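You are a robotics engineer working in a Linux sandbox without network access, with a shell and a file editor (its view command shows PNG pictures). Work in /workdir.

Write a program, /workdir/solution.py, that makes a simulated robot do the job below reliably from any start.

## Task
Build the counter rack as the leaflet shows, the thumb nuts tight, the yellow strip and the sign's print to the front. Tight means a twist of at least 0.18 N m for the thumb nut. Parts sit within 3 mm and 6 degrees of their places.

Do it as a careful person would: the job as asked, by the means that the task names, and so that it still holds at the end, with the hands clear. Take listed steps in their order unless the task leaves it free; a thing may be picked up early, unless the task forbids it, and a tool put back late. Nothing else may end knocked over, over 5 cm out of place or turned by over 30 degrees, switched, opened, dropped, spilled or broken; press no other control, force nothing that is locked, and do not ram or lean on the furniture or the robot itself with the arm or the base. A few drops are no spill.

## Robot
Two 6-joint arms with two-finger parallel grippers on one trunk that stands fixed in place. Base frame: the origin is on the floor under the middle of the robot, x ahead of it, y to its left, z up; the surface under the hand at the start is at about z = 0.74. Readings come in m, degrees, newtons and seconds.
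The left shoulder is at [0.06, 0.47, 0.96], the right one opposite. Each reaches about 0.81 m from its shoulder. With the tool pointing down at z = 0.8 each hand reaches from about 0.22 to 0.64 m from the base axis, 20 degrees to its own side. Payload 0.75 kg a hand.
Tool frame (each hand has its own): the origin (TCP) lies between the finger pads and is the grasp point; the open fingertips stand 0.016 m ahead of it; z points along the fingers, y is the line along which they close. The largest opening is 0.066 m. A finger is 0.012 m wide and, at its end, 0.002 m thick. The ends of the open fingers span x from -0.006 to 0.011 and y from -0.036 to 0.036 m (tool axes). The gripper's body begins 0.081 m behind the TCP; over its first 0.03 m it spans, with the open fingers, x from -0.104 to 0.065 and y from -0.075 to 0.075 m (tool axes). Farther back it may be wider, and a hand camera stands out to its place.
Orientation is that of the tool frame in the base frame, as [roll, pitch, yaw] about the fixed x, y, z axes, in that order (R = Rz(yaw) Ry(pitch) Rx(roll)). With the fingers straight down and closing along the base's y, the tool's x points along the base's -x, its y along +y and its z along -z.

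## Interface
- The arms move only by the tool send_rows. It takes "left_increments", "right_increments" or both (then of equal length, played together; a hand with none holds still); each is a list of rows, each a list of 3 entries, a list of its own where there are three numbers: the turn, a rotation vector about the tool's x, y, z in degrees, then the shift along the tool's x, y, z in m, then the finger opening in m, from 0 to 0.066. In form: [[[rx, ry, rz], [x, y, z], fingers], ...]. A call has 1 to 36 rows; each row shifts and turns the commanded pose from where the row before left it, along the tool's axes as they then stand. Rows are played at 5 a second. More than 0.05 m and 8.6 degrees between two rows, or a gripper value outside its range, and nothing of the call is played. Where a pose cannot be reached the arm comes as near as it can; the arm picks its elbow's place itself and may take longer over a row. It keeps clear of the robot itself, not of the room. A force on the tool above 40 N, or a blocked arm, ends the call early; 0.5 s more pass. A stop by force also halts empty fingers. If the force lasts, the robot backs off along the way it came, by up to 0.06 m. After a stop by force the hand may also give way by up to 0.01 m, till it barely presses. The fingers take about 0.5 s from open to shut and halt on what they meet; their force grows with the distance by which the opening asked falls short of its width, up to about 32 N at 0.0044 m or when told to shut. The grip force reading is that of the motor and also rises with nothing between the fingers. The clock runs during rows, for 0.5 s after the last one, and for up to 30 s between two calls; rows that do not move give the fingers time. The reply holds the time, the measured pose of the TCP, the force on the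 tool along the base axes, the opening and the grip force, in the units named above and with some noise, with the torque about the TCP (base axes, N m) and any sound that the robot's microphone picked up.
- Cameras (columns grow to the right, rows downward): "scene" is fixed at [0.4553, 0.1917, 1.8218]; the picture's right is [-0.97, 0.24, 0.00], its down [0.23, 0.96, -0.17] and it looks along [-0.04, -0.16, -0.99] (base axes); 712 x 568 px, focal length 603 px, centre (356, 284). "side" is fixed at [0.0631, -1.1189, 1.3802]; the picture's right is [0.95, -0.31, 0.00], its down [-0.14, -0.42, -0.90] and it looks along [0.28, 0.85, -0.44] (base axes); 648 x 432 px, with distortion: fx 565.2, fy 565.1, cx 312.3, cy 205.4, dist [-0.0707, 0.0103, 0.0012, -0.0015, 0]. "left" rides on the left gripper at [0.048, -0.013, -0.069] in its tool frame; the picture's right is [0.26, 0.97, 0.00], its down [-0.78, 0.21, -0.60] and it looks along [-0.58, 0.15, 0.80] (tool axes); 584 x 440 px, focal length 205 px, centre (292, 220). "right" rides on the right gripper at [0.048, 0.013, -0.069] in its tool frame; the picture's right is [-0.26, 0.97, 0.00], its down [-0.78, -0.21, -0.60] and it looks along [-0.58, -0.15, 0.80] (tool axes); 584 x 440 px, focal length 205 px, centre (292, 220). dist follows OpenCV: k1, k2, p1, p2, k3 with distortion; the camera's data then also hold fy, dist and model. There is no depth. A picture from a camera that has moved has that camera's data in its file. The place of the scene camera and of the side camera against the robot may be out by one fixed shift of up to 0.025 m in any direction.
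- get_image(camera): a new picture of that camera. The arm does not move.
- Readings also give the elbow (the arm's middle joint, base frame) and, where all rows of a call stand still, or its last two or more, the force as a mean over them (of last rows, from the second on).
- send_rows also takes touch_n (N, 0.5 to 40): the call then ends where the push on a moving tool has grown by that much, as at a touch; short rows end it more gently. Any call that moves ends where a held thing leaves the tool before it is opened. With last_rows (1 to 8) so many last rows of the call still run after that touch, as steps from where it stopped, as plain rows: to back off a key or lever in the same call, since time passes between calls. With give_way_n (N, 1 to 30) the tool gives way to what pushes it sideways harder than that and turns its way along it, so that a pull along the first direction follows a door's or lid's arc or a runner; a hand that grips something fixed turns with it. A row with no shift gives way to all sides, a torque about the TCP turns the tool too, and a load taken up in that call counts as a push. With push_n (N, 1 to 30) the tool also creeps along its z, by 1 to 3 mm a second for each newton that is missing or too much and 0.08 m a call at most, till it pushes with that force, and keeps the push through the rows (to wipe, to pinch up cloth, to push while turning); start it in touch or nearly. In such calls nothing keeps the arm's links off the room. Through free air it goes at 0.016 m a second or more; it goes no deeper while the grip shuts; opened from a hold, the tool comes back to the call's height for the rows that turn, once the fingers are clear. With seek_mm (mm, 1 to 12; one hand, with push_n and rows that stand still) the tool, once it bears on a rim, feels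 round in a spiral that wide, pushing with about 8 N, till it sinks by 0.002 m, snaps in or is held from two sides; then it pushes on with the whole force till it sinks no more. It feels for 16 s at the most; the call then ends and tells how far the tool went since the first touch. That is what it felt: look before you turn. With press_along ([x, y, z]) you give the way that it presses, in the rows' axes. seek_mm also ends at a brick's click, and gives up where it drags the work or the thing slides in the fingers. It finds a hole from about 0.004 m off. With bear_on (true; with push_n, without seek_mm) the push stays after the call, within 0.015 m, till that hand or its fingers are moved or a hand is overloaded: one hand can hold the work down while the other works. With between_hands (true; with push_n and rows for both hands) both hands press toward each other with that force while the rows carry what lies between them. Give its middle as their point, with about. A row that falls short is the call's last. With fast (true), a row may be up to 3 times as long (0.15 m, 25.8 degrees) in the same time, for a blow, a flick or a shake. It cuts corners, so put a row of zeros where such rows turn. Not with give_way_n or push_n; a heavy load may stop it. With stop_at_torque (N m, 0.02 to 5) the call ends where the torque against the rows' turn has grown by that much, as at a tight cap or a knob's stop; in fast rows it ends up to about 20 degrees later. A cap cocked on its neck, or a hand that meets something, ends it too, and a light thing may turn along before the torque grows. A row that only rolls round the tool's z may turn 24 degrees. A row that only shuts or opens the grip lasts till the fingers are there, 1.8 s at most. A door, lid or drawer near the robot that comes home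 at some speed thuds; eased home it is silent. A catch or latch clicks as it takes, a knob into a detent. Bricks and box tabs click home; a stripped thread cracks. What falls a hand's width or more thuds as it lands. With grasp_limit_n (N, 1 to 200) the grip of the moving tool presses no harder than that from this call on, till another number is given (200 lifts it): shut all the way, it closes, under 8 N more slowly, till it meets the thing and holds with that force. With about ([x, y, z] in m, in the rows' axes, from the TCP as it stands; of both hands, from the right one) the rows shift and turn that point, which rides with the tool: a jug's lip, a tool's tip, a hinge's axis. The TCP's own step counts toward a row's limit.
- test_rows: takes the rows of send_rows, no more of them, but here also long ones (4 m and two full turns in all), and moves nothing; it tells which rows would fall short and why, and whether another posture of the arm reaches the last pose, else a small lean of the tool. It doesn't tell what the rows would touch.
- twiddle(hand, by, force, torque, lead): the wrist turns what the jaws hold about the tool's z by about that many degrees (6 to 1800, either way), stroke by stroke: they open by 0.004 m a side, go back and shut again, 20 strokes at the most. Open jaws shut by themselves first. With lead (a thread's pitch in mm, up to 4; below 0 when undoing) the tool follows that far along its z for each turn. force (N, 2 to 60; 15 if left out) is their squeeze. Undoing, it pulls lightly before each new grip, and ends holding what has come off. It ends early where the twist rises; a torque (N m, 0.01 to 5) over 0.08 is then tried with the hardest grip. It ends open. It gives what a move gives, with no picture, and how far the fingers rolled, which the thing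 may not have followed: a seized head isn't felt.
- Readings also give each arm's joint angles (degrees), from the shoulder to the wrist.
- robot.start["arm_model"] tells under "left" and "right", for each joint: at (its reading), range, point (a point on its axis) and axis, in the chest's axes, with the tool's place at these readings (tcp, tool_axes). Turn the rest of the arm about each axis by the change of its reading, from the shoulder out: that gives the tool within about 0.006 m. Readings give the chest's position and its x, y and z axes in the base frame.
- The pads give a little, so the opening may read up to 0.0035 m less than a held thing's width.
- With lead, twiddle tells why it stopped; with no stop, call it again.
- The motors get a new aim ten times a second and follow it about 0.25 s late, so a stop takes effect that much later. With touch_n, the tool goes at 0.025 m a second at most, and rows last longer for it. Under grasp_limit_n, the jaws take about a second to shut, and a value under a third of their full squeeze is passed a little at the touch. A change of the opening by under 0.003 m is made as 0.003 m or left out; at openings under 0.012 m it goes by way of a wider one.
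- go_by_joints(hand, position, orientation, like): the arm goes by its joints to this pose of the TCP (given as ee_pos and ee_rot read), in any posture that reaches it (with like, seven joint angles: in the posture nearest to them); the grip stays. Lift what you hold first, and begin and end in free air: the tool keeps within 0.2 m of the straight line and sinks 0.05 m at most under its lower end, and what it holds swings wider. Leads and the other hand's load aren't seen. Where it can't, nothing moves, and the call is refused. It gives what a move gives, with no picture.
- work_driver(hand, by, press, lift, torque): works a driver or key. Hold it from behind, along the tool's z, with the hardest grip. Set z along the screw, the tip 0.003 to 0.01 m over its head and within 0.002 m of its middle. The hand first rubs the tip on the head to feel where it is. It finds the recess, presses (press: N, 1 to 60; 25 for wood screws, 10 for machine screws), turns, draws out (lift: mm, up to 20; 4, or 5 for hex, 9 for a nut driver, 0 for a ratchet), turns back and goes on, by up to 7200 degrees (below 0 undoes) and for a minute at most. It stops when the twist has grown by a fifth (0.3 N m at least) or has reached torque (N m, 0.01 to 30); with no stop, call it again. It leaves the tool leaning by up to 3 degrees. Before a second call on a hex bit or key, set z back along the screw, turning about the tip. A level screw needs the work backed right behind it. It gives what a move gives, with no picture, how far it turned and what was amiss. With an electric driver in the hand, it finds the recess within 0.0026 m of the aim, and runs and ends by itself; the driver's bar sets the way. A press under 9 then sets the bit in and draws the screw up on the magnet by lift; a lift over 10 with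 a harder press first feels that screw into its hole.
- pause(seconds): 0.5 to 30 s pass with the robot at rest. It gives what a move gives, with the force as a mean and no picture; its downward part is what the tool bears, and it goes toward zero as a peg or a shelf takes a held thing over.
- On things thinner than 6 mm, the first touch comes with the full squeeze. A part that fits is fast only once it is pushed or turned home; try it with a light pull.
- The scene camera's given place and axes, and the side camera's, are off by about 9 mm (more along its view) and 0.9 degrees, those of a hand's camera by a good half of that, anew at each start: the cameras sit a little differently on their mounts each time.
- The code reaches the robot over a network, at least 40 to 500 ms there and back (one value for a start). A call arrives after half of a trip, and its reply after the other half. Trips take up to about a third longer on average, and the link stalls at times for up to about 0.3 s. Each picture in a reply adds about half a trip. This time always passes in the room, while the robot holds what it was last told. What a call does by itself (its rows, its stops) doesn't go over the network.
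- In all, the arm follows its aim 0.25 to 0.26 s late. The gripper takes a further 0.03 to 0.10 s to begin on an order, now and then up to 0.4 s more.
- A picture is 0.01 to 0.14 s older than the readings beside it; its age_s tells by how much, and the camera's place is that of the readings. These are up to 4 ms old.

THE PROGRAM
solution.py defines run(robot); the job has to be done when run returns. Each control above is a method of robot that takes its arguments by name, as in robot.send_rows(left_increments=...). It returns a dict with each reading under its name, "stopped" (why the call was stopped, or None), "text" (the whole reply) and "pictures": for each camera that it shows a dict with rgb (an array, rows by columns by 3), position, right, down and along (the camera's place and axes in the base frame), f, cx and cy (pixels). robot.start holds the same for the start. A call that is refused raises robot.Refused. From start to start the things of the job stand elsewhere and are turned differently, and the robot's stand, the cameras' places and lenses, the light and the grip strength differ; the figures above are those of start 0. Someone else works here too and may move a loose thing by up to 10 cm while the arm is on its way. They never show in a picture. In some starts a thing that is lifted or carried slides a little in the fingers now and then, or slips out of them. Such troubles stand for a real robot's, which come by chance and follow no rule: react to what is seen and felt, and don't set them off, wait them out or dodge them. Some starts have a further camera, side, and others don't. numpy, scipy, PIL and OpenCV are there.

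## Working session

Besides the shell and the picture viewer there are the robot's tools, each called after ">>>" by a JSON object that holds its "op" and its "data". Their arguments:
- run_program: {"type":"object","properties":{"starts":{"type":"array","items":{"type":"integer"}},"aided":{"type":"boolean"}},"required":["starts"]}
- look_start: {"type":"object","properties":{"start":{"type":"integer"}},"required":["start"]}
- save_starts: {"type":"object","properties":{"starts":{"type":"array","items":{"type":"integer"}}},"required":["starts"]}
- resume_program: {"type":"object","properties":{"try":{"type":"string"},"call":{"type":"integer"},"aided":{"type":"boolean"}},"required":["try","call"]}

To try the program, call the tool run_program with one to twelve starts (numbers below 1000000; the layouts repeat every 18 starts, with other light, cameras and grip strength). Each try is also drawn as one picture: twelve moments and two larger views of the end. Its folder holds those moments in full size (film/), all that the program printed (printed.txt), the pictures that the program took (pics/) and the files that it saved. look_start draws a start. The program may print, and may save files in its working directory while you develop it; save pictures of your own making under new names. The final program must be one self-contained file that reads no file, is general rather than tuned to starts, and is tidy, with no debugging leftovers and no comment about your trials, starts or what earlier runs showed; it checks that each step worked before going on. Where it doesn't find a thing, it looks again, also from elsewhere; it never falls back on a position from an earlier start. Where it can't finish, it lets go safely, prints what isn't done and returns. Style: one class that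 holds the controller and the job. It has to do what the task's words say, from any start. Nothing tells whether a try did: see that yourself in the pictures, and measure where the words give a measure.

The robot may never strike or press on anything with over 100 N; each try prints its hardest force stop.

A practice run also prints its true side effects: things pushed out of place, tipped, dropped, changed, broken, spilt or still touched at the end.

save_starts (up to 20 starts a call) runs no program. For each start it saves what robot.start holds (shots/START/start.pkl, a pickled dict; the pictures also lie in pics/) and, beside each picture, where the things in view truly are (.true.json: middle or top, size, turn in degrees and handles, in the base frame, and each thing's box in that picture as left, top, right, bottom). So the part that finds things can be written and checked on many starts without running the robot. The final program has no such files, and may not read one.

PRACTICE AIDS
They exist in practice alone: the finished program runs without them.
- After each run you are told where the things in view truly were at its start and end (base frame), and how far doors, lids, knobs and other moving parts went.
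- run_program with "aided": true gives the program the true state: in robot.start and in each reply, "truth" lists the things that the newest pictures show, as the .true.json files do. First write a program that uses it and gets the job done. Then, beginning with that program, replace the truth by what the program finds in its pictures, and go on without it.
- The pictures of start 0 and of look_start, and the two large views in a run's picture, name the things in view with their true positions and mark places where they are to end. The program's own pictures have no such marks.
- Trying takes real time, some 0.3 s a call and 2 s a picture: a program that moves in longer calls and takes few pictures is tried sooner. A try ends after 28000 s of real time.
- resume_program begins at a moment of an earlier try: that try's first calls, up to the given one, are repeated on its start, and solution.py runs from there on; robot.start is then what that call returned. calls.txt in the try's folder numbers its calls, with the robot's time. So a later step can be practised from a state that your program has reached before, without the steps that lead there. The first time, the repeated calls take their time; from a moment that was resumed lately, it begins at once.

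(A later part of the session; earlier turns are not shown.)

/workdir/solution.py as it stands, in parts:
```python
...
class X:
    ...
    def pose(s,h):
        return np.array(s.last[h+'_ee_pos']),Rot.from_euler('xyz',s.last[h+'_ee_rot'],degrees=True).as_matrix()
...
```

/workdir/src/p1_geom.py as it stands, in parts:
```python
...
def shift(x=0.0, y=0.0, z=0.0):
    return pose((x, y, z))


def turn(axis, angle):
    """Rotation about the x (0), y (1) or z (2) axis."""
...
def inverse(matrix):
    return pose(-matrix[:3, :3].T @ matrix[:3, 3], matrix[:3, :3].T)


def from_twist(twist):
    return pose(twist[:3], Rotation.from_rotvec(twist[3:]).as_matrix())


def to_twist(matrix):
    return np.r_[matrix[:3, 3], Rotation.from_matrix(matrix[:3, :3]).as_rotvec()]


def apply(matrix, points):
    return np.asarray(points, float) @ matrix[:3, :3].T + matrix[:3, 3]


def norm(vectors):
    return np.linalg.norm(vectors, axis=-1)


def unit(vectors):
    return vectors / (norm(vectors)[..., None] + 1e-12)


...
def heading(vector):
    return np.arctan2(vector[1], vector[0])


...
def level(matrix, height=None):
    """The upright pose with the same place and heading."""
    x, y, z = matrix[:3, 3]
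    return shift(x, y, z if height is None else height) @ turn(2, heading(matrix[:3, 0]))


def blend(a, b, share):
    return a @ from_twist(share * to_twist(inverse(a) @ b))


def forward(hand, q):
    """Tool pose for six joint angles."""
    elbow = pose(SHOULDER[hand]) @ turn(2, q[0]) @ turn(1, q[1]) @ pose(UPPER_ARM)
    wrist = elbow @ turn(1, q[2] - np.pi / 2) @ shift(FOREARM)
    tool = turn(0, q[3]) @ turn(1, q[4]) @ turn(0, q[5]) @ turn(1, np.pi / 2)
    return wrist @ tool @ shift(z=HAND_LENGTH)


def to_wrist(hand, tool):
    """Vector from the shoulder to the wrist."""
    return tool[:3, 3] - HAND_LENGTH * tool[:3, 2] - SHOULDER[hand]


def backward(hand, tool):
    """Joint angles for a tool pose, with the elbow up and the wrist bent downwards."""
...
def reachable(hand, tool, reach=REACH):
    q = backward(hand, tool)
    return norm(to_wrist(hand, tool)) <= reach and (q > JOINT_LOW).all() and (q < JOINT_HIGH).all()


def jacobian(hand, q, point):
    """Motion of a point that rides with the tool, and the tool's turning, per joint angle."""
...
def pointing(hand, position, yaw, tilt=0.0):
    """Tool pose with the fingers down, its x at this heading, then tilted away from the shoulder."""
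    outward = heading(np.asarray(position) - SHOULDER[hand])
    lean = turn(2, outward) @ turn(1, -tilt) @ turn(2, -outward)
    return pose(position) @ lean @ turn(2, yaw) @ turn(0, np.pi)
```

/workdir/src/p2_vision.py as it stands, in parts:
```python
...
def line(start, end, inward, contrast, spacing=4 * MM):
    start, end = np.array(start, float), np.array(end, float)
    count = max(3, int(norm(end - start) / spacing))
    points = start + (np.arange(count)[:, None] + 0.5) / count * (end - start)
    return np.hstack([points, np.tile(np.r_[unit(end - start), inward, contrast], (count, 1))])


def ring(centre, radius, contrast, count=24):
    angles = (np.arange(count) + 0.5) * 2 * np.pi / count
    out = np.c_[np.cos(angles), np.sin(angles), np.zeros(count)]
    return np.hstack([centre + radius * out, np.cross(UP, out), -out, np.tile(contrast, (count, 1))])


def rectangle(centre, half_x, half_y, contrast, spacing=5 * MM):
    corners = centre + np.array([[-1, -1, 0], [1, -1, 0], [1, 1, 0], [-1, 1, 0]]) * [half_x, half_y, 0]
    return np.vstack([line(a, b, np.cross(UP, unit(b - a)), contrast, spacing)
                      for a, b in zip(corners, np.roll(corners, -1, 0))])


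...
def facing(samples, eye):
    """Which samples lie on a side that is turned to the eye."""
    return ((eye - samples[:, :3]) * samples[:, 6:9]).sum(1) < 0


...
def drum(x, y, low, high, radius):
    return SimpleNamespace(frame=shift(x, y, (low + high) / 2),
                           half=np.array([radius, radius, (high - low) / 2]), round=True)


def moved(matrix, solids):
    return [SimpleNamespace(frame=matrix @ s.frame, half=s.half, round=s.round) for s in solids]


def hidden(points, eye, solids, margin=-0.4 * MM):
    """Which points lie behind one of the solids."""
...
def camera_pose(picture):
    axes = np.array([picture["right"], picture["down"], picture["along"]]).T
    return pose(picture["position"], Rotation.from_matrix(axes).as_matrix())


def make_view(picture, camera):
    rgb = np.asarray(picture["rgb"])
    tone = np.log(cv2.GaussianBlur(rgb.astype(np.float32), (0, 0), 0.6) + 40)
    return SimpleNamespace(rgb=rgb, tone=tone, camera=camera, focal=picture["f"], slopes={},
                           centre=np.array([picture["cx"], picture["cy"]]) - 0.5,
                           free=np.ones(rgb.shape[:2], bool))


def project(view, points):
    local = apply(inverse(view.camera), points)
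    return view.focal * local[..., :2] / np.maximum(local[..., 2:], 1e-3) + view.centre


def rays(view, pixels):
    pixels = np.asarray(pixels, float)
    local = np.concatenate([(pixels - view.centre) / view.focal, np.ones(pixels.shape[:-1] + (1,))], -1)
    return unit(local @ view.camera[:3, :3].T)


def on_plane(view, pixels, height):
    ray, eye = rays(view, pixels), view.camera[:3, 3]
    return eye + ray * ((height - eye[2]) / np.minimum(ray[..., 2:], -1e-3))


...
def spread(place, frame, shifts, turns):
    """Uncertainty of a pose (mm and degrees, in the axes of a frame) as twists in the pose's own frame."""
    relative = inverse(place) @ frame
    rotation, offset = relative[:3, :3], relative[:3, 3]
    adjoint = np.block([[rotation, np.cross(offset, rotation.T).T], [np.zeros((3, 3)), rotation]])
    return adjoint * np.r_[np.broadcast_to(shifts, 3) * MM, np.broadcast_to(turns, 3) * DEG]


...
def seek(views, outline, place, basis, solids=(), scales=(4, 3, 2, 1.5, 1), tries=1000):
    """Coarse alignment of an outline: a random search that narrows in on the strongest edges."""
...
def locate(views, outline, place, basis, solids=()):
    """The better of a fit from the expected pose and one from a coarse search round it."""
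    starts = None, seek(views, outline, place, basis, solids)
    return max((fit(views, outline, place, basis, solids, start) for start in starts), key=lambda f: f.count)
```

View /workdir/tmp/a.png

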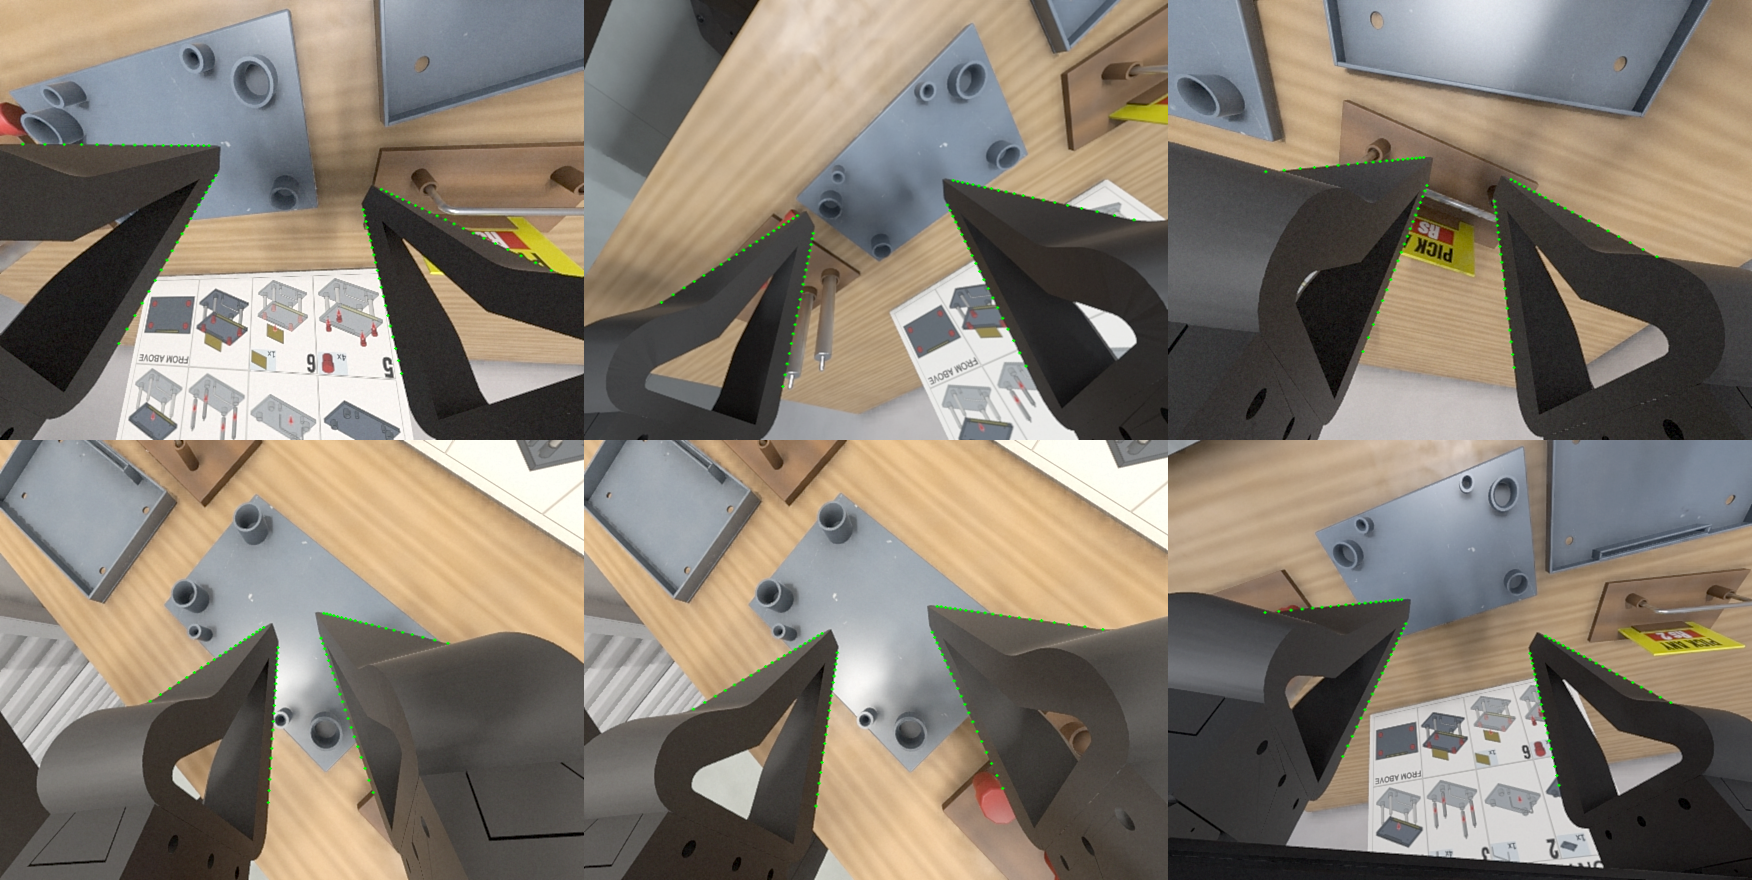

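```bash
cd /workdir/src; df -h /workdir | tail -1; python3 - <<'E'
exec(open('lib.py').read())
L=pickle.load(open('../runs/004_start0/log.pkl','rb'))
M=inverse(read_pose(L[9]['read'],'left'))@camera_pose(L[9]['pic']); k=np.array([-0.8,4.37,6.37,0.03,-0.16,0.11]); M=M@from_twist(np.r_[k[:3]*MM,k[3:]*DEG])
v=make_view(L[9]['pic'],M); print(M[:3,3])
for px in[(0,141),(115,174),(485,255),(584,270),(150,176),(300,216),(10,190),(570,330)]:
    print(px,on_plane(v,px,0) if 0 else (M[:3,3]+rays(v,px)*(-0.045-M[2,3])/rays(v,px)[2])*1e3)
E
cat > p3_parts.py <<'E'

def finger_outline(opening):
    lines = []
    for side in (1, -1):
        scale, gap = np.array([1, side, 1]) * MM, np.array([0, side * opening / 2, 0])
        for start, end, inward in (((8.76, 3.74, 13), (18.39, 24.74, -35), (-1, 0, 0)),
                                   ((-2.59, 0.4, 12), (-23.26, 6.13, -45), (0, side, 0))):
            lines.append(line(gap + scale * start, gap + scale * end, inward, -BRIGHT, 2.5 * MM))
    return np.vstack(lines)


def mask_fingers(view, tool, opening):
    """Marks the part of a hand camera's picture that its own fingers cover."""
    covered = np.zeros(view.free.shape, np.uint8)
    for side in (1, -1):
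        corners = np.array([(-23.3, 6.1, -45), (-1.5, 0, 16), (8.2, 0, 16), (8.2, 2.4, 16), (18.4, 24.7, -35),
                            (26, 4, -45), (26, 40, -45)]) * [1, side, 1] * MM + [0, side * opening / 2, 0]
        low, tip, inner, outer, high, near, far = project(view, apply(tool, corners))
        down, out = 1500 * unit(low - tip), 1500 * unit(high - outer)
        for polygon in ([low + down, tip, inner, outer, high + out, high + out + down],
                        [near, near + 1500 * unit(far - near), near + down]):
            cv2.fillPoly(covered, [np.round(polygon).astype(np.int32)], 1)
    view.free = cv2.dilate(covered, np.ones((7, 7), np.uint8)) == 0


def grid(*axes):
    return np.stack(np.meshgrid(*axes, indexing="ij"), -1).reshape(-1, len(axes))


def hand_points(opening):
    """Points on the fingers, the camera and the body of a gripper, in the tool frame."""
    share, across, outer, side = grid(np.linspace(0, 1, 13), (0, 0.5, 1), (0, 1), (1, -1)).T
    low, high = -2 - 26 * share, 8 + 20 * share
    thick = 7 * share + outer * (2.4 + 25 * share)
    fingers = np.c_[low + across * (high - low), side * (opening / MM / 2 + thick), 16 - 72 * share]
    knuckles = grid((-30, 0, 36), np.array([-1, 1]) * (opening / MM / 2 + 35), (-50, -65))
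    camera = grid((35, 65), (-30, 0, 30), (-62,))
    body = grid(np.linspace(-104, 65, 10), np.linspace(-75, 75, 9), (-81,))
    back = grid((-104, -20, 65), (-75, 0, 75), (-110, -140))
    wrist = grid((-35, 35), (-35, 35), (-180, -220))
    return np.vstack([fingers, knuckles, camera, body, back, wrist]) * MM


HAND_SOLIDS = [box((-0.02, 0, -0.11), (0.085, 0.075, 0.03)), box((0, 0, -0.18), (0.035, 0.035, 0.05)),
               box((0.004, 0, -0.055), (0.032, 0.06, 0.026)), box((0, 0, -0.008), (0.014, 0.03, 0.024))]


def surface_points(solids):
    """Points along the edges of solids."""
    points = []
    for solid in solids:
        steps = [np.linspace(-h, h, int(h / 0.008) + 2) for h in solid.half]
        local = grid(*steps)
        local = local[(np.abs(local) > solid.half - 1e-9).sum(1) >= 2]
        if solid.round:
            local[:, :2] = unit(local[:, :2]) * solid.half[0]
        points.append(apply(solid.frame, local))
    return np.vstack(points)


def distance(points, solids):
    """The least distance between points and solids; negative where they overlap."""
    least = np.inf
    for solid in solids:
        local = apply(inverse(solid.frame), points)
        if solid.round:
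            beyond = np.c_[norm(local[:, :2]), np.abs(local[:, 2])] - solid.half[1:]
        else:
            beyond = np.abs(local) - solid.half
        least = min(least, (norm(np.maximum(beyond, 0)) + np.minimum(beyond.max(1), 0)).min())
    return least


# The parts.
HALF_LENGTH, HALF_DEPTH = 0.125, 0.08
PLATE = 0.014
SOCKETS = [(x, y) for x in (-0.095, 0.095) for y in (0.048, -0.048)]
SOCKET_TOP, SOCKET_BORE, SOCKET_RADIUS = 0.038, 0.0119, 0.0147
PEGS = [(-0.06, -0.068), (0.06, -0.068)]
PEG_TOP, PEG_BORE, PEG_RADIUS = 0.037, 0.0049, 0.0077
BOARD = 0.01
POST_RADIUS, POST_SHOULDER, POST_TOP, STUD_RADIUS = 0.01, 0.12, 0.138, 0.003
PAN_HEIGHT, PAN_WALL, PAN_FLOOR = 0.022, 0.002, 0.002
NUT_RADIUS, NUT_HEIGHT = 0.014, 0.031
WIRE, GUARD_HEIGHT = 0.003, 0.058
SIGN_HALF, SIGN_HEIGHT, SIGN_THICKNESS = 0.06, 0.075, 0.003

TUBES = ([(x, y, SOCKET_TOP, SOCKET_BORE, SOCKET_RADIUS) for x, y in SOCKETS]
         + [(x, y, PEG_TOP, PEG_BORE, PEG_RADIUS) for x, y in PEGS])
BASE_SOLIDS = ([box((0, 0, PLATE / 2), (HALF_LENGTH, HALF_DEPTH, PLATE / 2))]
               + [drum(x, y, PLATE, top, radius) for x, y, top, _, radius in TUBES])


def base_outline(eye):
    edges = [rectangle((0, 0, PLATE), HALF_LENGTH, HALF_DEPTH, BLUE)]
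    for x, y, top, bore, radius in TUBES:
        count = int(2000 * radius)
        rim = ring((x, y, top), radius, BRIGHT, count)
        edges += [ring((x, y, top), bore, -BRIGHT, count), rim[facing(rim, eye)]]
    edges = np.vstack(edges)
    return edges[~hidden(edges[:, :3], eye, BASE_SOLIDS)]


def pan_outline(eye):
    return rectangle((0, 0, PAN_HEIGHT), HALF_LENGTH, HALF_DEPTH, BLUE)


def none(eye):
    return rectangle((0, 0, 0), 0.01, 0.01, BLUE)


KINDS = {
    "base": (base_outline, BASE_SOLIDS),
    "pan": (pan_outline, [box((0, 0, PAN_HEIGHT / 2), (HALF_LENGTH, HALF_DEPTH, PAN_HEIGHT / 2))]),
    "post": (none, [drum(0, 0, 0, POST_SHOULDER, POST_RADIUS), drum(0, 0, POST_SHOULDER, POST_TOP, STUD_RADIUS)]),
    "nut": (none, [drum(0, 0, 0, NUT_HEIGHT, NUT_RADIUS)]),
    "guard": (none, [box((0, 0, GUARD_HEIGHT - WIRE), (0.063, WIRE, WIRE))]
              + [drum(x, 0, 0, GUARD_HEIGHT - WIRE, WIRE) for x, _ in PEGS]),
    "sign": (none, [box((0, 0, SIGN_HEIGHT / 2), (SIGN_HALF, SIGN_THICKNESS / 2, SIGN_HEIGHT / 2))]),
    "post board": (none, [box((0, 0, BOARD / 2), (0.115, 0.085, BOARD / 2))]),
    "sign board": (none, [box((0, 0, BOARD / 2), (0.1, 0.05, BOARD / 2))]),
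    "leaflet": (none, [box((0, 0, 0.135), (0.21, 0.1, 0.135))]),
}


def make_part(kind, place):
    outline, solids = KINDS[kind]
    return SimpleNamespace(kind=kind, place=place, outline=outline, solids=solids, points=surface_points(solids))

E
cat > p5_control.py <<'E'

class RackBuilder:
    """Controls both arms, measures with the cameras and does the job."""

    def __init__(self, robot):
        self.robot = robot
        self.reading = robot.start
        self.parts = []
        self.arms = {}
        for hand in HANDS:
            self.arms[hand] = SimpleNamespace(
                aim=self.read_joints(hand), aim_known=False, way=np.zeros(6), bias=np.zeros(6), grip=OPEN,
                offset=np.zeros(6), rated_mount=None, mount=None, held=None, hold=None)

    # ---------------------------------------------------------------- readings

    def read_pose(self, hand):
        rotation = Rotation.from_euler("xyz", self.reading[hand + "_ee_rot"], degrees=True)
        return pose(self.reading[hand + "_ee_pos"], rotation.as_matrix())

    def read_joints(self, hand):
        return backward(hand, self.read_pose(hand))

    def joints(self, hand):
        return self.read_joints(hand) + self.arms[hand].offset

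    def tool(self, hand):
        return forward(hand, self.joints(hand))

    def opening(self, hand):
        return self.reading[hand + "_opening"]

    # ---------------------------------------------------------------- moving

    def play(self, hand, aims, grip=None, rest=0, **options):
        """Sends the arm through joint aims; tells whether all rows were played."""
        arm = self.arms[hand]
        arm.grip = arm.grip if grip is None else float(np.clip(grip, 0, OPEN))
        rows, last = [], forward(hand, arm.aim)
        for aim in list(aims) + [aims[-1]] * rest:
            first, goal = last, forward(hand, aim)
            step = to_twist(inverse(last) @ goal)
            pieces = 1 + int(max(norm(step[:3]) / 0.049, norm(step[3:]) / (8.4 * DEG)))
            for piece in range(pieces):
                following = blend(first, goal, (piece + 1) / pieces)
                step = to_twist(inverse(last) @ following)
                rows.append([(step[3:] / DEG).tolist(), step[:3].tolist(), arm.grip])
                last = following
        arm.aim = np.array(aims[-1])
        for first in range(0, len(rows), 36):
            self.reading = self.robot.send_rows(**{hand + "_increments": rows[first:first + 36]}, **options)
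            if self.reading["stopped"] or any("out of reach" in key for key in self.reading):
                self.lose_aim(hand)
                return False
        return True

    def lose_aim(self, hand):
        """After a call that left the commanded pose unknown, takes it to be where the arm rests."""
        arm = self.arms[hand]
        arm.way, arm.bias, arm.aim_known = np.zeros(6), np.zeros(6), False
        arm.aim = self.read_joints(hand) + lag(self.joints(hand), arm.way)

    def go_by_joints(self, hand, aim):
        """Moves to joint aims by the robot's own planner, which makes the commanded pose known again."""
        arm, goal = self.arms[hand], forward(hand, aim)
        angles = Rotation.from_matrix(goal[:3, :3]).as_euler("xyz", degrees=True)
        self.reading = self.robot.go_by_joints(hand=hand, position=goal[:3, 3].tolist(), orientation=angles.tolist())
        arm.aim, arm.aim_known = aim, not self.reading["stopped"]

    def follow(self, hand, path, speed=0.2, grip=None, rest=1, **options):
        """Follows a path of true joint angles, easing in and out and leading each joint by its friction."""
        arm, path = self.arms[hand], np.array(path)
        tools = [forward(hand, q) for q in path]
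        steps = np.array([to_twist(inverse(a) @ b) for a, b in zip(tools, tools[1:])])
        effort = np.maximum(norm(steps[:, :3]) / (0.2 * speed), norm(steps[:, 3:]) / (8 * DEG)) + 1e-9
        done = np.r_[0, np.cumsum(effort)]
        count = int(done[-1]) + 3
        pace = np.minimum(1, np.minimum(np.arange(1, count + 1) / 2, np.arange(count, 0, -1) / 3))
        aims, last = [], path[0]
        for mark in np.cumsum(pace) / pace.sum() * done[-1]:
            q = np.array([np.interp(mark, done, column) for column in path.T])
            arm.way = np.clip(arm.way + (q - last) / (0.06 * DEG), -1, 1)
            aims.append(q - arm.offset + lag(q, arm.way) + arm.bias)
            last = q
        return self.play(hand, aims, grip, rest, **options)

    def straight(self, hand, start, goal):
        count = 2 + int(norm(to_twist(inverse(start) @ goal) * [1, 1, 1, 0.15, 0.15, 0.15]) / 0.01)
        return [backward(hand, blend(start, goal, share)) for share in np.linspace(0, 1, count)]

    def move(self, hand, goal, speed=0.08, **options):
        return self.follow(hand, self.straight(hand, self.tool(hand), goal), speed, **options)

    def settle(self, hand, goal, point=(0, 0, 0), across=0.5 * MM, along=1.5 * MM, angle=0.7 * DEG):
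        """Nudges the joints until a point of the tool frame is where the goal has it."""
        arm, stuck = self.arms[hand], np.zeros(6, bool)
        weights = 1 / np.array([across, across, along, angle, angle, angle])
        for _ in range(8):
            q = self.joints(hand)
            tool = forward(hand, q)
            error = np.r_[apply(goal, point) - apply(tool, point), to_twist(goal @ inverse(tool))[3:]] * weights
            if max(norm(error[:2]), abs(error[2]), norm(error[3:])) < 1:
                return True
            rates = jacobian(hand, q, apply(tool, point)) * weights[:, None]
            step = np.linalg.solve(rates.T @ rates + np.eye(6) / (3 * DEG) ** 2, rates.T @ error)
            # Leave the sticky shoulder and elbow alone where the other joints can make up for them.
            for frozen in ([1, 2], [2], [1]):
                free = np.delete(np.arange(6), frozen)
                partial = np.linalg.lstsq(rates[:, free], error, rcond=None)[0]
                if norm(rates[:, free] @ partial - error) < 0.7:
                    step = np.zeros(6)
                    step[free] = partial
                    break
            moving = norm(rates.T) * np.abs(step) > 0.25
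            way = np.where(moving, np.sign(step), arm.way)
            reverse = q - arm.offset + step + lag(q, 0.85 * way) + arm.bias
            onward = arm.aim + step + stuck * way * 0.08 * DEG
            arm.way, aim = way, np.where(moving, np.where(way == arm.way, onward, reverse), arm.aim)
            if not self.play(hand, [(arm.aim + aim) / 2, aim], rest=1):
                return False
            stuck = moving & ((self.joints(hand) - q) * way < 0.3 * np.abs(step))
            arm.bias = np.where(moving & ~stuck, aim - self.read_joints(hand) - lag(q, way), arm.bias)
        return False

    def press(self, hand, force, point=(0, 0, 0), steps=4):
        """Leads the joints by as much as makes this force at a point of the tool frame, then lets up."""
        arm, q = self.arms[hand], self.joints(hand)
        lead = jacobian(hand, q, apply(forward(hand, q), point))[:3].T @ force / STIFFNESS
        full = q - arm.offset + lag(q, np.clip(lead / (0.3 * DEG), -1, 1)) + arm.bias + lead
        return self.play(hand, np.linspace(arm.aim, full, steps + 1)[1:], rest=2)

    def relax(self, hand):
        """Takes the aim back to where the arm stands, so that it presses no more."""
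        arm, q = self.arms[hand], self.joints(hand)
        arm.way = np.zeros(6)
        self.play(hand, np.linspace(arm.aim, q - arm.offset + lag(q, arm.way) + arm.bias, 3)[1:])

    def set_grip(self, hand, opening, **options):
        self.play(hand, [self.arms[hand].aim], opening, rest=1, **options)

    # ---------------------------------------------------------------- keeping clear

    def obstacles(self, hand, ignore=()):
        solids = [box((0.6, 0, TABLE - 0.05), (0.45, 1, 0.05))]
        for part in self.parts:
            if part is not self.arms[hand].held and not any(part is other for other in ignore):
                solids += moved(part.place, part.solids)
        return solids + moved(self.tool(OTHER[hand]), HAND_SOLIDS)

    def clearance(self, hand, tools, opening=None, ignore=()):
        arm = self.arms[hand]
        points = hand_points(self.opening(hand) if opening is None else opening)
        if arm.held:
            points = np.vstack([points, apply(arm.hold, arm.held.points)])
        return distance(np.vstack([apply(tool, points) for tool in tools]), self.obstacles(hand, ignore))

    def raised(self, hand, tool, height):
        """The pose lifted to a height and drawn towards the shoulder as far as the reach demands."""
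        lifted = shift(z=max(0, height - tool[2, 3])) @ tool
        wrist = to_wrist(hand, lifted)
        reach = max(REACH - 0.01, norm(to_wrist(hand, tool)))
        excess = norm(wrist[:2]) - np.sqrt(max(reach ** 2 - wrist[2] ** 2, 0.01))
        return shift(*(-max(excess, 0) * unit(wrist[:2]))) @ lifted

    def route(self, hand, start, goal, height):
        up, down = ([backward(hand, self.raised(hand, tool, z))
                     for z in np.linspace(tool[2, 3], height, 1 + max(0, int((height - tool[2, 3]) / 0.01)))]
                    for tool in (start, goal))
        count = 2 + int(np.abs(up[-1] - down[-1]).max() / (3 * DEG))
        return up + list(np.linspace(up[-1], down[-1], count)) + down[::-1]

    def travel(self, hand, goal, grip=None, speed=0.2, rest=2):
        """Goes to a pose through free air by the lowest route that keeps clear of everything known."""
        arm, start = self.arms[hand], self.tool(hand)
        opening = max(self.opening(hand), grip or 0)
        wanted = min(0.025, *(self.clearance(hand, [tool], opening) - 2 * MM for tool in (start, goal)))
        routes = []
        for height in np.r_[0, np.arange(min(start[2, 3], goal[2, 3]) + 0.03, 1.12, 0.03)]:
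            path = self.route(hand, start, goal, height)
            routes.append((self.clearance(hand, [forward(hand, q) for q in path], opening), path))
            if routes[-1][0] >= wanted:
                break
        gap, path = max(routes, key=lambda route: route[0])
        if gap < min(wanted, 3 * MM) - 3 * MM:
            raise RuntimeError("the %s hand has no clear way" % hand)
        if not arm.aim_known:
            self.go_by_joints(hand, arm.aim)
        if not arm.held:
            arm.bias = np.zeros(6)
        if not self.follow(hand, path, speed, grip, rest):
            raise RuntimeError("the %s arm was stopped on its way" % hand)

    def park(self, hand):
        self.travel(hand, pointing(hand, (0.28, 0.68 * SIDE[hand], 1.05), np.pi), rest=0)

    # ---------------------------------------------------------------- seeing

    def picture(self, camera):
        return self.robot.get_image(camera=camera)["pictures"][camera]

    def look(self, hand):
        """A view from a hand's camera, with the camera and the tool at their true poses."""
        arm, picture = self.arms[hand], self.picture(hand)
        if arm.rated_mount is None:
            arm.mount = arm.rated_mount = inverse(self.read_pose(hand)) @ camera_pose(picture)
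        joints = backward(hand, camera_pose(picture) @ inverse(arm.rated_mount))
        tool = forward(hand, joints + arm.offset)
        view = make_view(picture, tool @ arm.mount)
        view.joints, view.tool, view.opening = joints, tool, self.opening(hand)
        mask_fingers(view, tool, view.opening)
        return view

    def screens(self, *ignore):
        """The solids that may hide something from a camera."""
        return [solid for part in self.parts if not any(part is other for other in ignore)
                for solid in moved(part.place, part.solids)]

    def vantage(self, hand, point, span, yaws, tilt=0.0):
        """A clear pose from which the hand's camera sees a point above its fingers, this far away."""
        spot = np.array([0.048 - 0.17 * span, 0, span - 0.069])
        for farther in np.arange(0, 0.13, 0.03):
            for lean in np.arange(tilt, 50 * DEG, 4 * DEG):
                for yaw in yaws:
                    tool = pointing(hand, point, yaw, lean) @ pose(-spot - farther * UP)
                    if reachable(hand, tool, REACH - 0.015) and self.clearance(hand, [tool], OPEN) > 0.025:
                        return tool
        raise RuntimeError("the %s hand can't get a view" % hand)

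    def find_mount(self, hand, views):
        """Finds from the fingers' outline how the camera sits on the hand."""
        arm = self.arms[hand]
        for view in views:
            view.camera, view.free, view.slopes = arm.rated_mount, np.ones_like(view.free), {}
        outline, basis = (lambda eye: finger_outline(views[0].opening)), spread(np.eye(4), arm.rated_mount, 5, 0.35)
        start = seek(views, outline, np.eye(4), basis, scales=(10, 7, 5, 3, 2, 1.5))
        found = fit(views, outline, np.eye(4), basis, start=start)
        if found.share < 0.6:
            raise RuntimeError("the %s fingers aren't seen" % hand)
        arm.mount = inverse(found.place) @ arm.rated_mount
        arm.fingers = (arm.mount, found.information / len(views))

    def solve_offsets(self, base, sightings):
        """Fits joint offsets, camera mounts and the base's place to views of the base; gives the misfits."""
        def root(information, floor):
            return np.linalg.inv(np.linalg.cholesky(np.linalg.inv(information + np.eye(6)) + floor @ floor.T))

        def unpack(x):
            for i, hand in enumerate(HANDS):
                arm = self.arms[hand]
                arm.offset = x[12 * i:12 * i + 6]
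                if arm.rated_mount is not None:
                    arm.mount = arm.rated_mount @ from_twist(x[12 * i + 6:12 * i + 12])
            base.place = shift(*x[24:27]) @ first @ turn(2, x[27])

        def residuals(x):
            unpack(x)
            terms = [weight @ to_twist(inverse(seen) @ inverse(forward(hand, q + self.arms[hand].offset)
                                                               @ self.arms[hand].mount) @ base.place)
                     for (hand, q, seen, _), weight in zip(sightings, weights)]
            terms += [weight @ to_twist(self.arms[hand].fingers[0] @ inverse(self.arms[hand].mount))
                      for hand, weight in finger_weights.items()]
            return np.r_[np.ravel(terms), x / scale]

        first = level(base.place, TABLE)
        scale = np.r_[np.tile(np.r_[[1.5 * DEG] * 6, [5 * MM] * 3, [0.35 * DEG] * 3], 2), 0.02, 0.02, 0.001, 0.1]
        weights = [root(information, spread(seen, np.eye(4), 0.5, 0.1)) for _, _, seen, information in sightings]
        finger_weights = {hand: root(self.arms[hand].fingers[1], spread(np.eye(4), np.eye(4), 0.3, 0.15))
                          for hand in {sighting[0] for sighting in sightings}}
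        solution = least_squares(residuals, np.zeros(28), x_scale=scale, loss="soft_l1", f_scale=2)
        return norm(residuals(solution.x)[:6 * len(sightings)].reshape(-1, 6))

    def calibrate(self, base):
        """Views the base from several sides with each hand to learn where the hands truly are."""
        sightings = []
        for hand in HANDS:
            inward = heading(SHOULDER[hand] - base.place[:3, 3])
            for k, (roll, span, tilt) in enumerate(((0, 0.27, 0), (70, 0.22, 0), (140, 0.25, 16), (-90, 0.24, 8))):
                yaw = inward + SIDE[hand] * roll * DEG
                self.travel(hand, self.vantage(hand, base.place[:3, 3], span, [yaw], tilt * DEG), OPEN)
                view = self.look(hand)
                if k == 0:
                    self.find_mount(hand, [view])
                    view.camera, view.slopes = view.tool @ self.arms[hand].mount, {}
                    mask_fingers(view, view.tool, view.opening)
                doubt = (10, 2.2) if k == 0 else (5, 1.2)
                basis = np.hstack([spread(base.place, view.camera, *doubt),
                                   spread(base.place, base.place, (doubt[0], doubt[0], 0), (0, 0, doubt[1]))])
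                found = locate([view], base.outline, base.place, basis, self.screens(base))
                if found.share > 0.45 and found.count > 80:
                    sightings.append((hand, view.joints, inverse(view.camera) @ found.place, found.information))
                    misfit = self.solve_offsets(base, sightings)
                print(hand, found.count, round(found.share, 2), misfit.round(1))
            self.park(hand)

E
cat > hook.py <<'E'

import pickle, time, os
np.set_printoptions(precision=4, suppress=True, linewidth=170)
NAMES={'rack base':'base','top pan':'pan','rack post':'post','thumb nut':'nut','wire guard':'guard','price sign':'sign','post board':'post board','sign board':'sign board'}
def tw(M): t=to_twist(M); return np.r_[t[:3]*1e3,t[3:]/DEG].round(1)
class Spy:
    def __init__(s,robot): s.r=robot; s.start=robot.start; s.Refused=robot.Refused; s.n=0; s.calls=[]; s.truth=robot.start.get('truth')
    def __getattr__(s,name):
        def call(**kw):
            s.n+=1
            try: r=getattr(s.r,name)(**kw)
            except s.Refused as e:
                s.log('REFUSED',name,e); raise
            if r.get('truth'): s.truth=r['truth']
            s.calls.append((s.n,name,kw,{k:v for k,v in r.items() if k not in('pictures',)}))
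            if r.get('stopped'): s.log('STOP',name,r['stopped'])
            ex=[k for k in r if not k.startswith(('left_','right_','chest')) and k not in('t','stopped','text','pictures','truth')]
            if ex: s.log('EXTRA',name,{k:r[k] for k in ex})
            return r
        return call
    def log(s,*a):
        with open('log.txt','a') as f: print('[%d]'%s.n,*a,file=f)
class Dev(RackBuilder):
    def __init__(s,robot):
        super().__init__(Spy(robot)); s.views=[]; s.tag=''; s.log=s.robot.log
    def look(s,hand):
        v=super().look(hand)
        s.views.append(dict(n=s.robot.n,hand=hand,tag=s.tag,camera=v.camera,tool=v.tool,joints=v.joints,opening=v.opening,focal=v.focal,centre=v.centre,
            parts=[(p.kind,p.place.copy()) for p in s.parts],hold={h:(a.held.kind,a.hold.copy()) if a.held else None for h,a in s.arms.items()},tools={h:s.tool(h) for h in HANDS},truth=s.robot.truth))
        v.n=s.robot.n
        return v
    def settle(s,hand,goal,point=(0,0,0),**kw):
        n=s.robot.n; e0=apply(s.tool(hand),point)-apply(goal,point); ok=super().settle(hand,goal,point,**kw)
        s.log('settle',hand,ok,s.robot.n-n,(e0*1e3).round(1),'->',((apply(s.tool(hand),point)-apply(goal,point))*1e3).round(1),tw(s.tool(hand)@inverse(goal))[3:]); return ok
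    def state(s,hand,note=''):
        r=s.reading; s.log(note,hand,'tcp',s.tool(hand)[:3,3],'F',r.get(hand+'_mean force',r[hand+'_wrist_force']),'T',r[hand+'_wrist_torque'],'open',r[hand+'_opening'],r[hand+'_gripper_force'],'lag',((s.arms[hand].aim-s.read_joints(hand))/DEG).round(1))
    def true_parts(s,truth=None):
        out=[]
        for t in truth or s.robot.truth:
            k=NAMES.get(t['name'])
            if k: out.append(make_part(k,shift(t['centre'][0],t['centre'][1],t['centre'][2]-t['size'][2]/2 if k in('post','nut','guard','sign') else TABLE)@turn(2,t.get('yaw',0)*DEG)))
        return out
    def of(s,kind): return [p for p in s.parts if p.kind==kind]
    def checkpoint(s,name):
        st={k:v for k,v in s.__dict__.items() if k not in('robot','reading','views','log')}
        for p in s.parts: p.outline=None
        pickle.dump(st,open('ck_%s.pkl'%name,'wb'))
        for p in s.parts: p.outline=KINDS[p.kind][0]
        s.log('CHECKPOINT',name)
    def restore(s,path):
        s.__dict__.update(pickle.load(open(path,'rb')))
        for p in s.parts:
            q=make_part(p.kind,p.place); p.outline,p.solids,p.points=q.outline,q.solids,q.points
    def dump(s):
        pickle.dump(s.views,open('views.pkl','wb')); pickle.dump(s.robot.calls,open('calls.pkl','wb'))
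def run(robot):
    d=Dev(robot); t=time.time()
    try: experiment(d)
    except Exception:
        import traceback; print(traceback.format_exc()[-900:])
    finally: d.dump(); print('real',round(time.time()-t),'cpu',round(time.process_time()),'calls',d.robot.n)
E
cat > mk.sh <<'E'
#!/bin/bash
# mk.sh experiment.py : builds a development solution.py
cd /workdir/src; cat p[0-8]_*.py hook.py $1 > ../solution.py; python3 -m py_compile ../solution.py && echo built
E
chmod +x mk.sh; python3 -c "
import json
for t in json.load(open('/workdir/shots/0/pics/000_scene.true.json'))['things']: print(t)"
```

```text
/dev/vda        252G  1.9G   80G   3% /
[ 0.04   -0.0117 -0.0674]
(0, 141) [ 25.9484 -40.1994 -45.    ]
(115, 174) [ 24.9644 -29.2281 -45.    ]
(485, 255) [ 24.9445  23.1638 -45.    ]
(584, 270) [ 26.2295  41.6152 -45.    ]
(150, 176) [ 25.7473 -25.2864 -45.    ]
(300, 216) [ 24.7192  -6.603  -45.    ]
(10, 190) [ 19.2995 -42.3549 -45.    ]
(570, 330) [ 10.0957  60.4718 -45.    ]
{'name': 'rack base', 'centre': [0.438, 0.03, 0.759], 'size': [0.25, 0.16, 0.038], 'yaw': -90.0, 'tilt': 0, 'foot_top_z': [0.74, 0.778], 'box': [288, 210, 407, 365]}
{'name': 'top pan', 'centre': [0.345, 0.331, 0.751], 'size': [0.25, 0.16, 0.022], 'yaw': 97.0, 'tilt': 0, 'foot_top_z': [0.74, 0.762], 'box': [371, 356, 513, 532]}
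{'name': 'rack post', 'centre': [0.483, -0.171, 0.819], 'size': [0.02, 0.02, 0.138], 'yaw': -90.0, 'tilt': 0, 'foot_top_z': [0.75, 0.888], 'box': [283, 157, 302, 191]}
{'name': 'rack post', 'centre': [0.483, -0.227, 0.819], 'size': [0.02, 0.02, 0.138], 'yaw': -90.0, 'tilt': 0, 'foot_top_z': [0.75, 0.888], 'box': [276, 125, 296, 159]}
{'name': 'rack post', 'centre': [0.483, -0.283, 0.819], 'size': [0.02, 0.02, 0.138], 'yaw': -90.0, 'tilt': 0, 'foot_top_z': [0.75, 0.888], 'box': [269, 95, 289, 131]}
{'name': 'rack post', 'centre': [0.483, -0.339, 0.819], 'size': [0.02, 0.02, 0.138], 'yaw': -90.0, 'tilt': 0, 'foot_top_z': [0.75, 0.888], 'box': [262, 65, 282, 103]}
{'name': 'wire guard', 'centre': [0.502, 0.315, 0.779], 'size': [0.126, 0.006, 0.058], 'yaw': -97.0, 'tilt': 0, 'foot_top_z': [0.75, 0.808], 'box': [343, 417, 355, 498]}
{'name': 'price sign', 'centre': [0.554, 0.308, 0.787], 'size': [0.12, 0.003, 0.075], 'yaw': -97.0, 'tilt': 0, 'foot_top_z': [0.75, 0.825], 'box': [311, 422, 323, 503]}
{'name': 'thumb nut', 'centre': [0.377, -0.127, 0.757], 'size': [0.028, 0.028, 0.031], 'yaw': -148.0, 'tilt': 106, 'foot_top_z': [0.735, 0.779], 'box': [352, 185, 367, 205]}
{'name': 'thumb nut', 'centre': [0.398, -0.227, 0.765], 'size': [0.028, 0.028, 0.031], 'yaw': 90.0, 'tilt': 0, 'foot_top_z': [0.75, 0.781], 'box': [327, 135, 342, 154]}
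{'name': 'thumb nut', 'centre': [0.398, -0.283, 0.765], 'size': [0.028, 0.028, 0.031], 'yaw': 90.0, 'tilt': 0, 'foot_top_z': [0.75, 0.781], 'box': [320, 107, 335, 127]}
{'name': 'thumb nut', 'centre': [0.359, -0.423, 0.755], 'size': [0.028, 0.028, 0.031], 'yaw': 85.0, 'tilt': 180, 'foot_top_z': [0.74, 0.771], 'box': [324, 38, 338, 48]}
{'name': 'post board', 'centre': [0.438, -0.255, 0.752], 'size': [0.23, 0.17, 0.024], 'yaw': -90.0, 'tilt': 0, 'foot_top_z': [0.74, 0.764], 'box': [253, 82, 369, 209]}
{'name': 'sign board', 'centre': [0.526, 0.312, 0.757], 'size': [0.2, 0.1, 0.034], 'yaw': -97.0, 'tilt': 0, 'foot_top_z': [0.74, 0.774], 'box': [300, 394, 371, 521]}
```

```bash
cd /workdir/src; ls -la; python3 - <<'E'
import json
for s in range(18):
    T=json.load(open(f'/workdir/shots/{s}/pics/000_scene.true.json'))['things']
    d={}
    for t in T: d.setdefault(t['name'],[]).append(t)
    f=lambda n:' '.join('(%.3f,%.3f,%d%s)'%(*t['centre'][:2],t['yaw'],(' T%d'%t['tilt']) if t['tilt']>3 else '') for t in d.get(n,[]))
    print(s,'B',f('rack base'),'P',f('top pan'),'S',f('price sign'),'G',f('wire guard'),'PB',f('post board'),'N',' '.join('(%.2f,%.2f%s)'%(*t['centre'][:2],(' T%d'%t['tilt']) if t['tilt']>3 else '') for t in d.get('thumb nut',[])))
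E
```

```text
total 72
drwxr-xr-x 2 agent agent  4096 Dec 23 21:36 .
drwxr-xr-x 9 agent agent  4096 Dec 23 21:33 ..
-rw-r--r-- 1 agent agent  2533 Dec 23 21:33 f1.py
-rw-r--r-- 1 agent agent  3673 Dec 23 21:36 hook.py
-rw-r--r-- 1 agent agent  3228 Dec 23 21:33 lib.py
-rwxr-xr-x 1 agent agent   182 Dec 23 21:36 mk.sh
-rw-r--r-- 1 agent agent  1217 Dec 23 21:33 p0_head.py
-rw-r--r-- 1 agent agent  4135 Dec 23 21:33 p1_geom.py
-rw-r--r-- 1 agent agent 11217 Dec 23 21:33 p2_vision.py
-rw-r--r-- 1 agent agent  5845 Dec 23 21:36 p3_parts.py
-rw-r--r-- 1 agent agent 16243 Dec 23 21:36 p5_control.py
0 B (0.438,0.030,-90) P (0.345,0.331,97) S (0.554,0.308,-97) G (0.502,0.315,-97) PB (0.438,-0.255,-90) N (0.38,-0.13 T106) (0.40,-0.23) (0.40,-0.28) (0.36,-0.42 T180)
1 B (0.488,0.030,-90) P (0.409,0.320,-104) S (0.611,0.310,-90) G (0.558,0.310,-90) PB (0.488,-0.255,-90) N (0.47,-0.17) (0.46,-0.22) (0.45,-0.28) (0.45,-0.34)
2 B (0.468,0.025,90) P (0.458,0.314,-104) S (0.672,0.356,-94) G (0.619,0.360,-94) PB  N (0.52,-0.17) (0.50,-0.23) (0.50,-0.28) (0.50,-0.36)
3 B (0.488,0.030,-90) P (0.400,0.320,94) S (0.619,0.350,-97) G (0.567,0.357,-97) PB (0.478,-0.253,-92) N (0.42,-0.15) (0.44,-0.22) (0.44,-0.28) (0.43,-0.34)
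4 B (0.355,0.110,-88) P (0.331,0.383,-93) S (0.540,0.425,-100) G (0.488,0.434,-100) PB (0.388,-0.205,-90) N (0.36,-0.11) (0.36,-0.18) (0.35,-0.23) (0.35,-0.29)
5 B (0.419,0.039,-113) P (0.402,0.333,-85) S (0.606,0.308,-93) G (0.553,0.311,-93) PB  N (0.46,-0.16) (0.46,-0.22) (0.45,-0.28) (0.46,-0.37)
6 B (0.404,0.093,-91) P (0.359,0.409,-79) S (0.575,0.414,-87) G (0.522,0.412,-87) PB (0.432,-0.208,-87) N (0.39,-0.13) (0.39,-0.18) (0.39,-0.24) (0.42,-0.31)
7 B (0.488,0.080,-90) P (0.391,0.353,-89) S (0.638,0.416,-75) G (0.587,0.402,-75) PB (0.479,-0.205,-87) N (0.43,-0.12) (0.44,-0.18) (0.46,-0.24) (0.44,-0.29)
8 B (0.479,0.029,100) P (0.459,0.332,77) S (0.661,0.310,-90) G (0.608,0.310,-90) PB (0.538,-0.255,-90) N (0.50,-0.17) (0.50,-0.23) (0.50,-0.28) (0.50,-0.34)
9 B (0.438,0.130,-90) P (0.366,0.434,-90) S (0.574,0.463,-77) G (0.522,0.451,-77) PB (0.429,-0.155,-94) N (0.40,-0.07) (0.39,-0.12) (0.39,-0.18) (0.37,-0.26)
10 B (0.538,0.080,-90) P (0.454,0.426,-85) S (0.658,0.384,-91) G (0.605,0.385,-91) PB  N (0.51,-0.12) (0.50,-0.18) (0.50,-0.23) (0.50,-0.29)
11 B (0.427,0.042,-81) P (0.430,0.382,-90) S (0.622,0.363,-86) G (0.569,0.359,-86) PB (0.488,-0.255,-90) N (0.47,-0.09 T180) (0.46,-0.20) (0.45,-0.27) (0.45,-0.35)
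12 B (0.488,0.030,-90) P (0.423,0.391,-86) S (0.611,0.310,-90) G (0.558,0.310,-90) PB (0.488,-0.255,-90) N (0.41,-0.14) (0.45,-0.20) (0.46,-0.27) (0.46,-0.36)
13 B (0.538,0.080,-90) P (0.472,0.362,-90) S (0.665,0.373,-91) G (0.612,0.375,-91) PB  N (0.50,-0.10) (0.49,-0.15) (0.50,-0.23) (0.50,-0.32)
14 B (0.488,0.130,-90) P (0.421,0.465,-87) S (0.607,0.404,-93) G (0.554,0.407,-93) PB  N (0.45,-0.05) (0.45,-0.13) (0.45,-0.18) (0.45,-0.24)
15 B (0.459,0.051,-90) P (0.400,0.390,-98) S (0.602,0.311,-91) G (0.549,0.312,-91) PB (0.488,-0.255,-90) N (0.45,-0.17) (0.45,-0.23) (0.46,-0.29) (0.45,-0.34)
16 B (0.488,0.030,-90) P (0.401,0.394,-91) S (0.608,0.310,-90) G (0.555,0.310,-90) PB (0.488,-0.255,-90) N (0.45,-0.17) (0.46,-0.22) (0.46,-0.28) (0.45,-0.34)
17 B (0.488,0.030,-90) P (0.416,0.344,-88) S (0.631,0.361,-111) G (0.581,0.381,-111) PB (0.478,-0.262,-91) N (0.43,-0.18) (0.44,-0.23) (0.44,-0.29) (0.44,-0.35)
```

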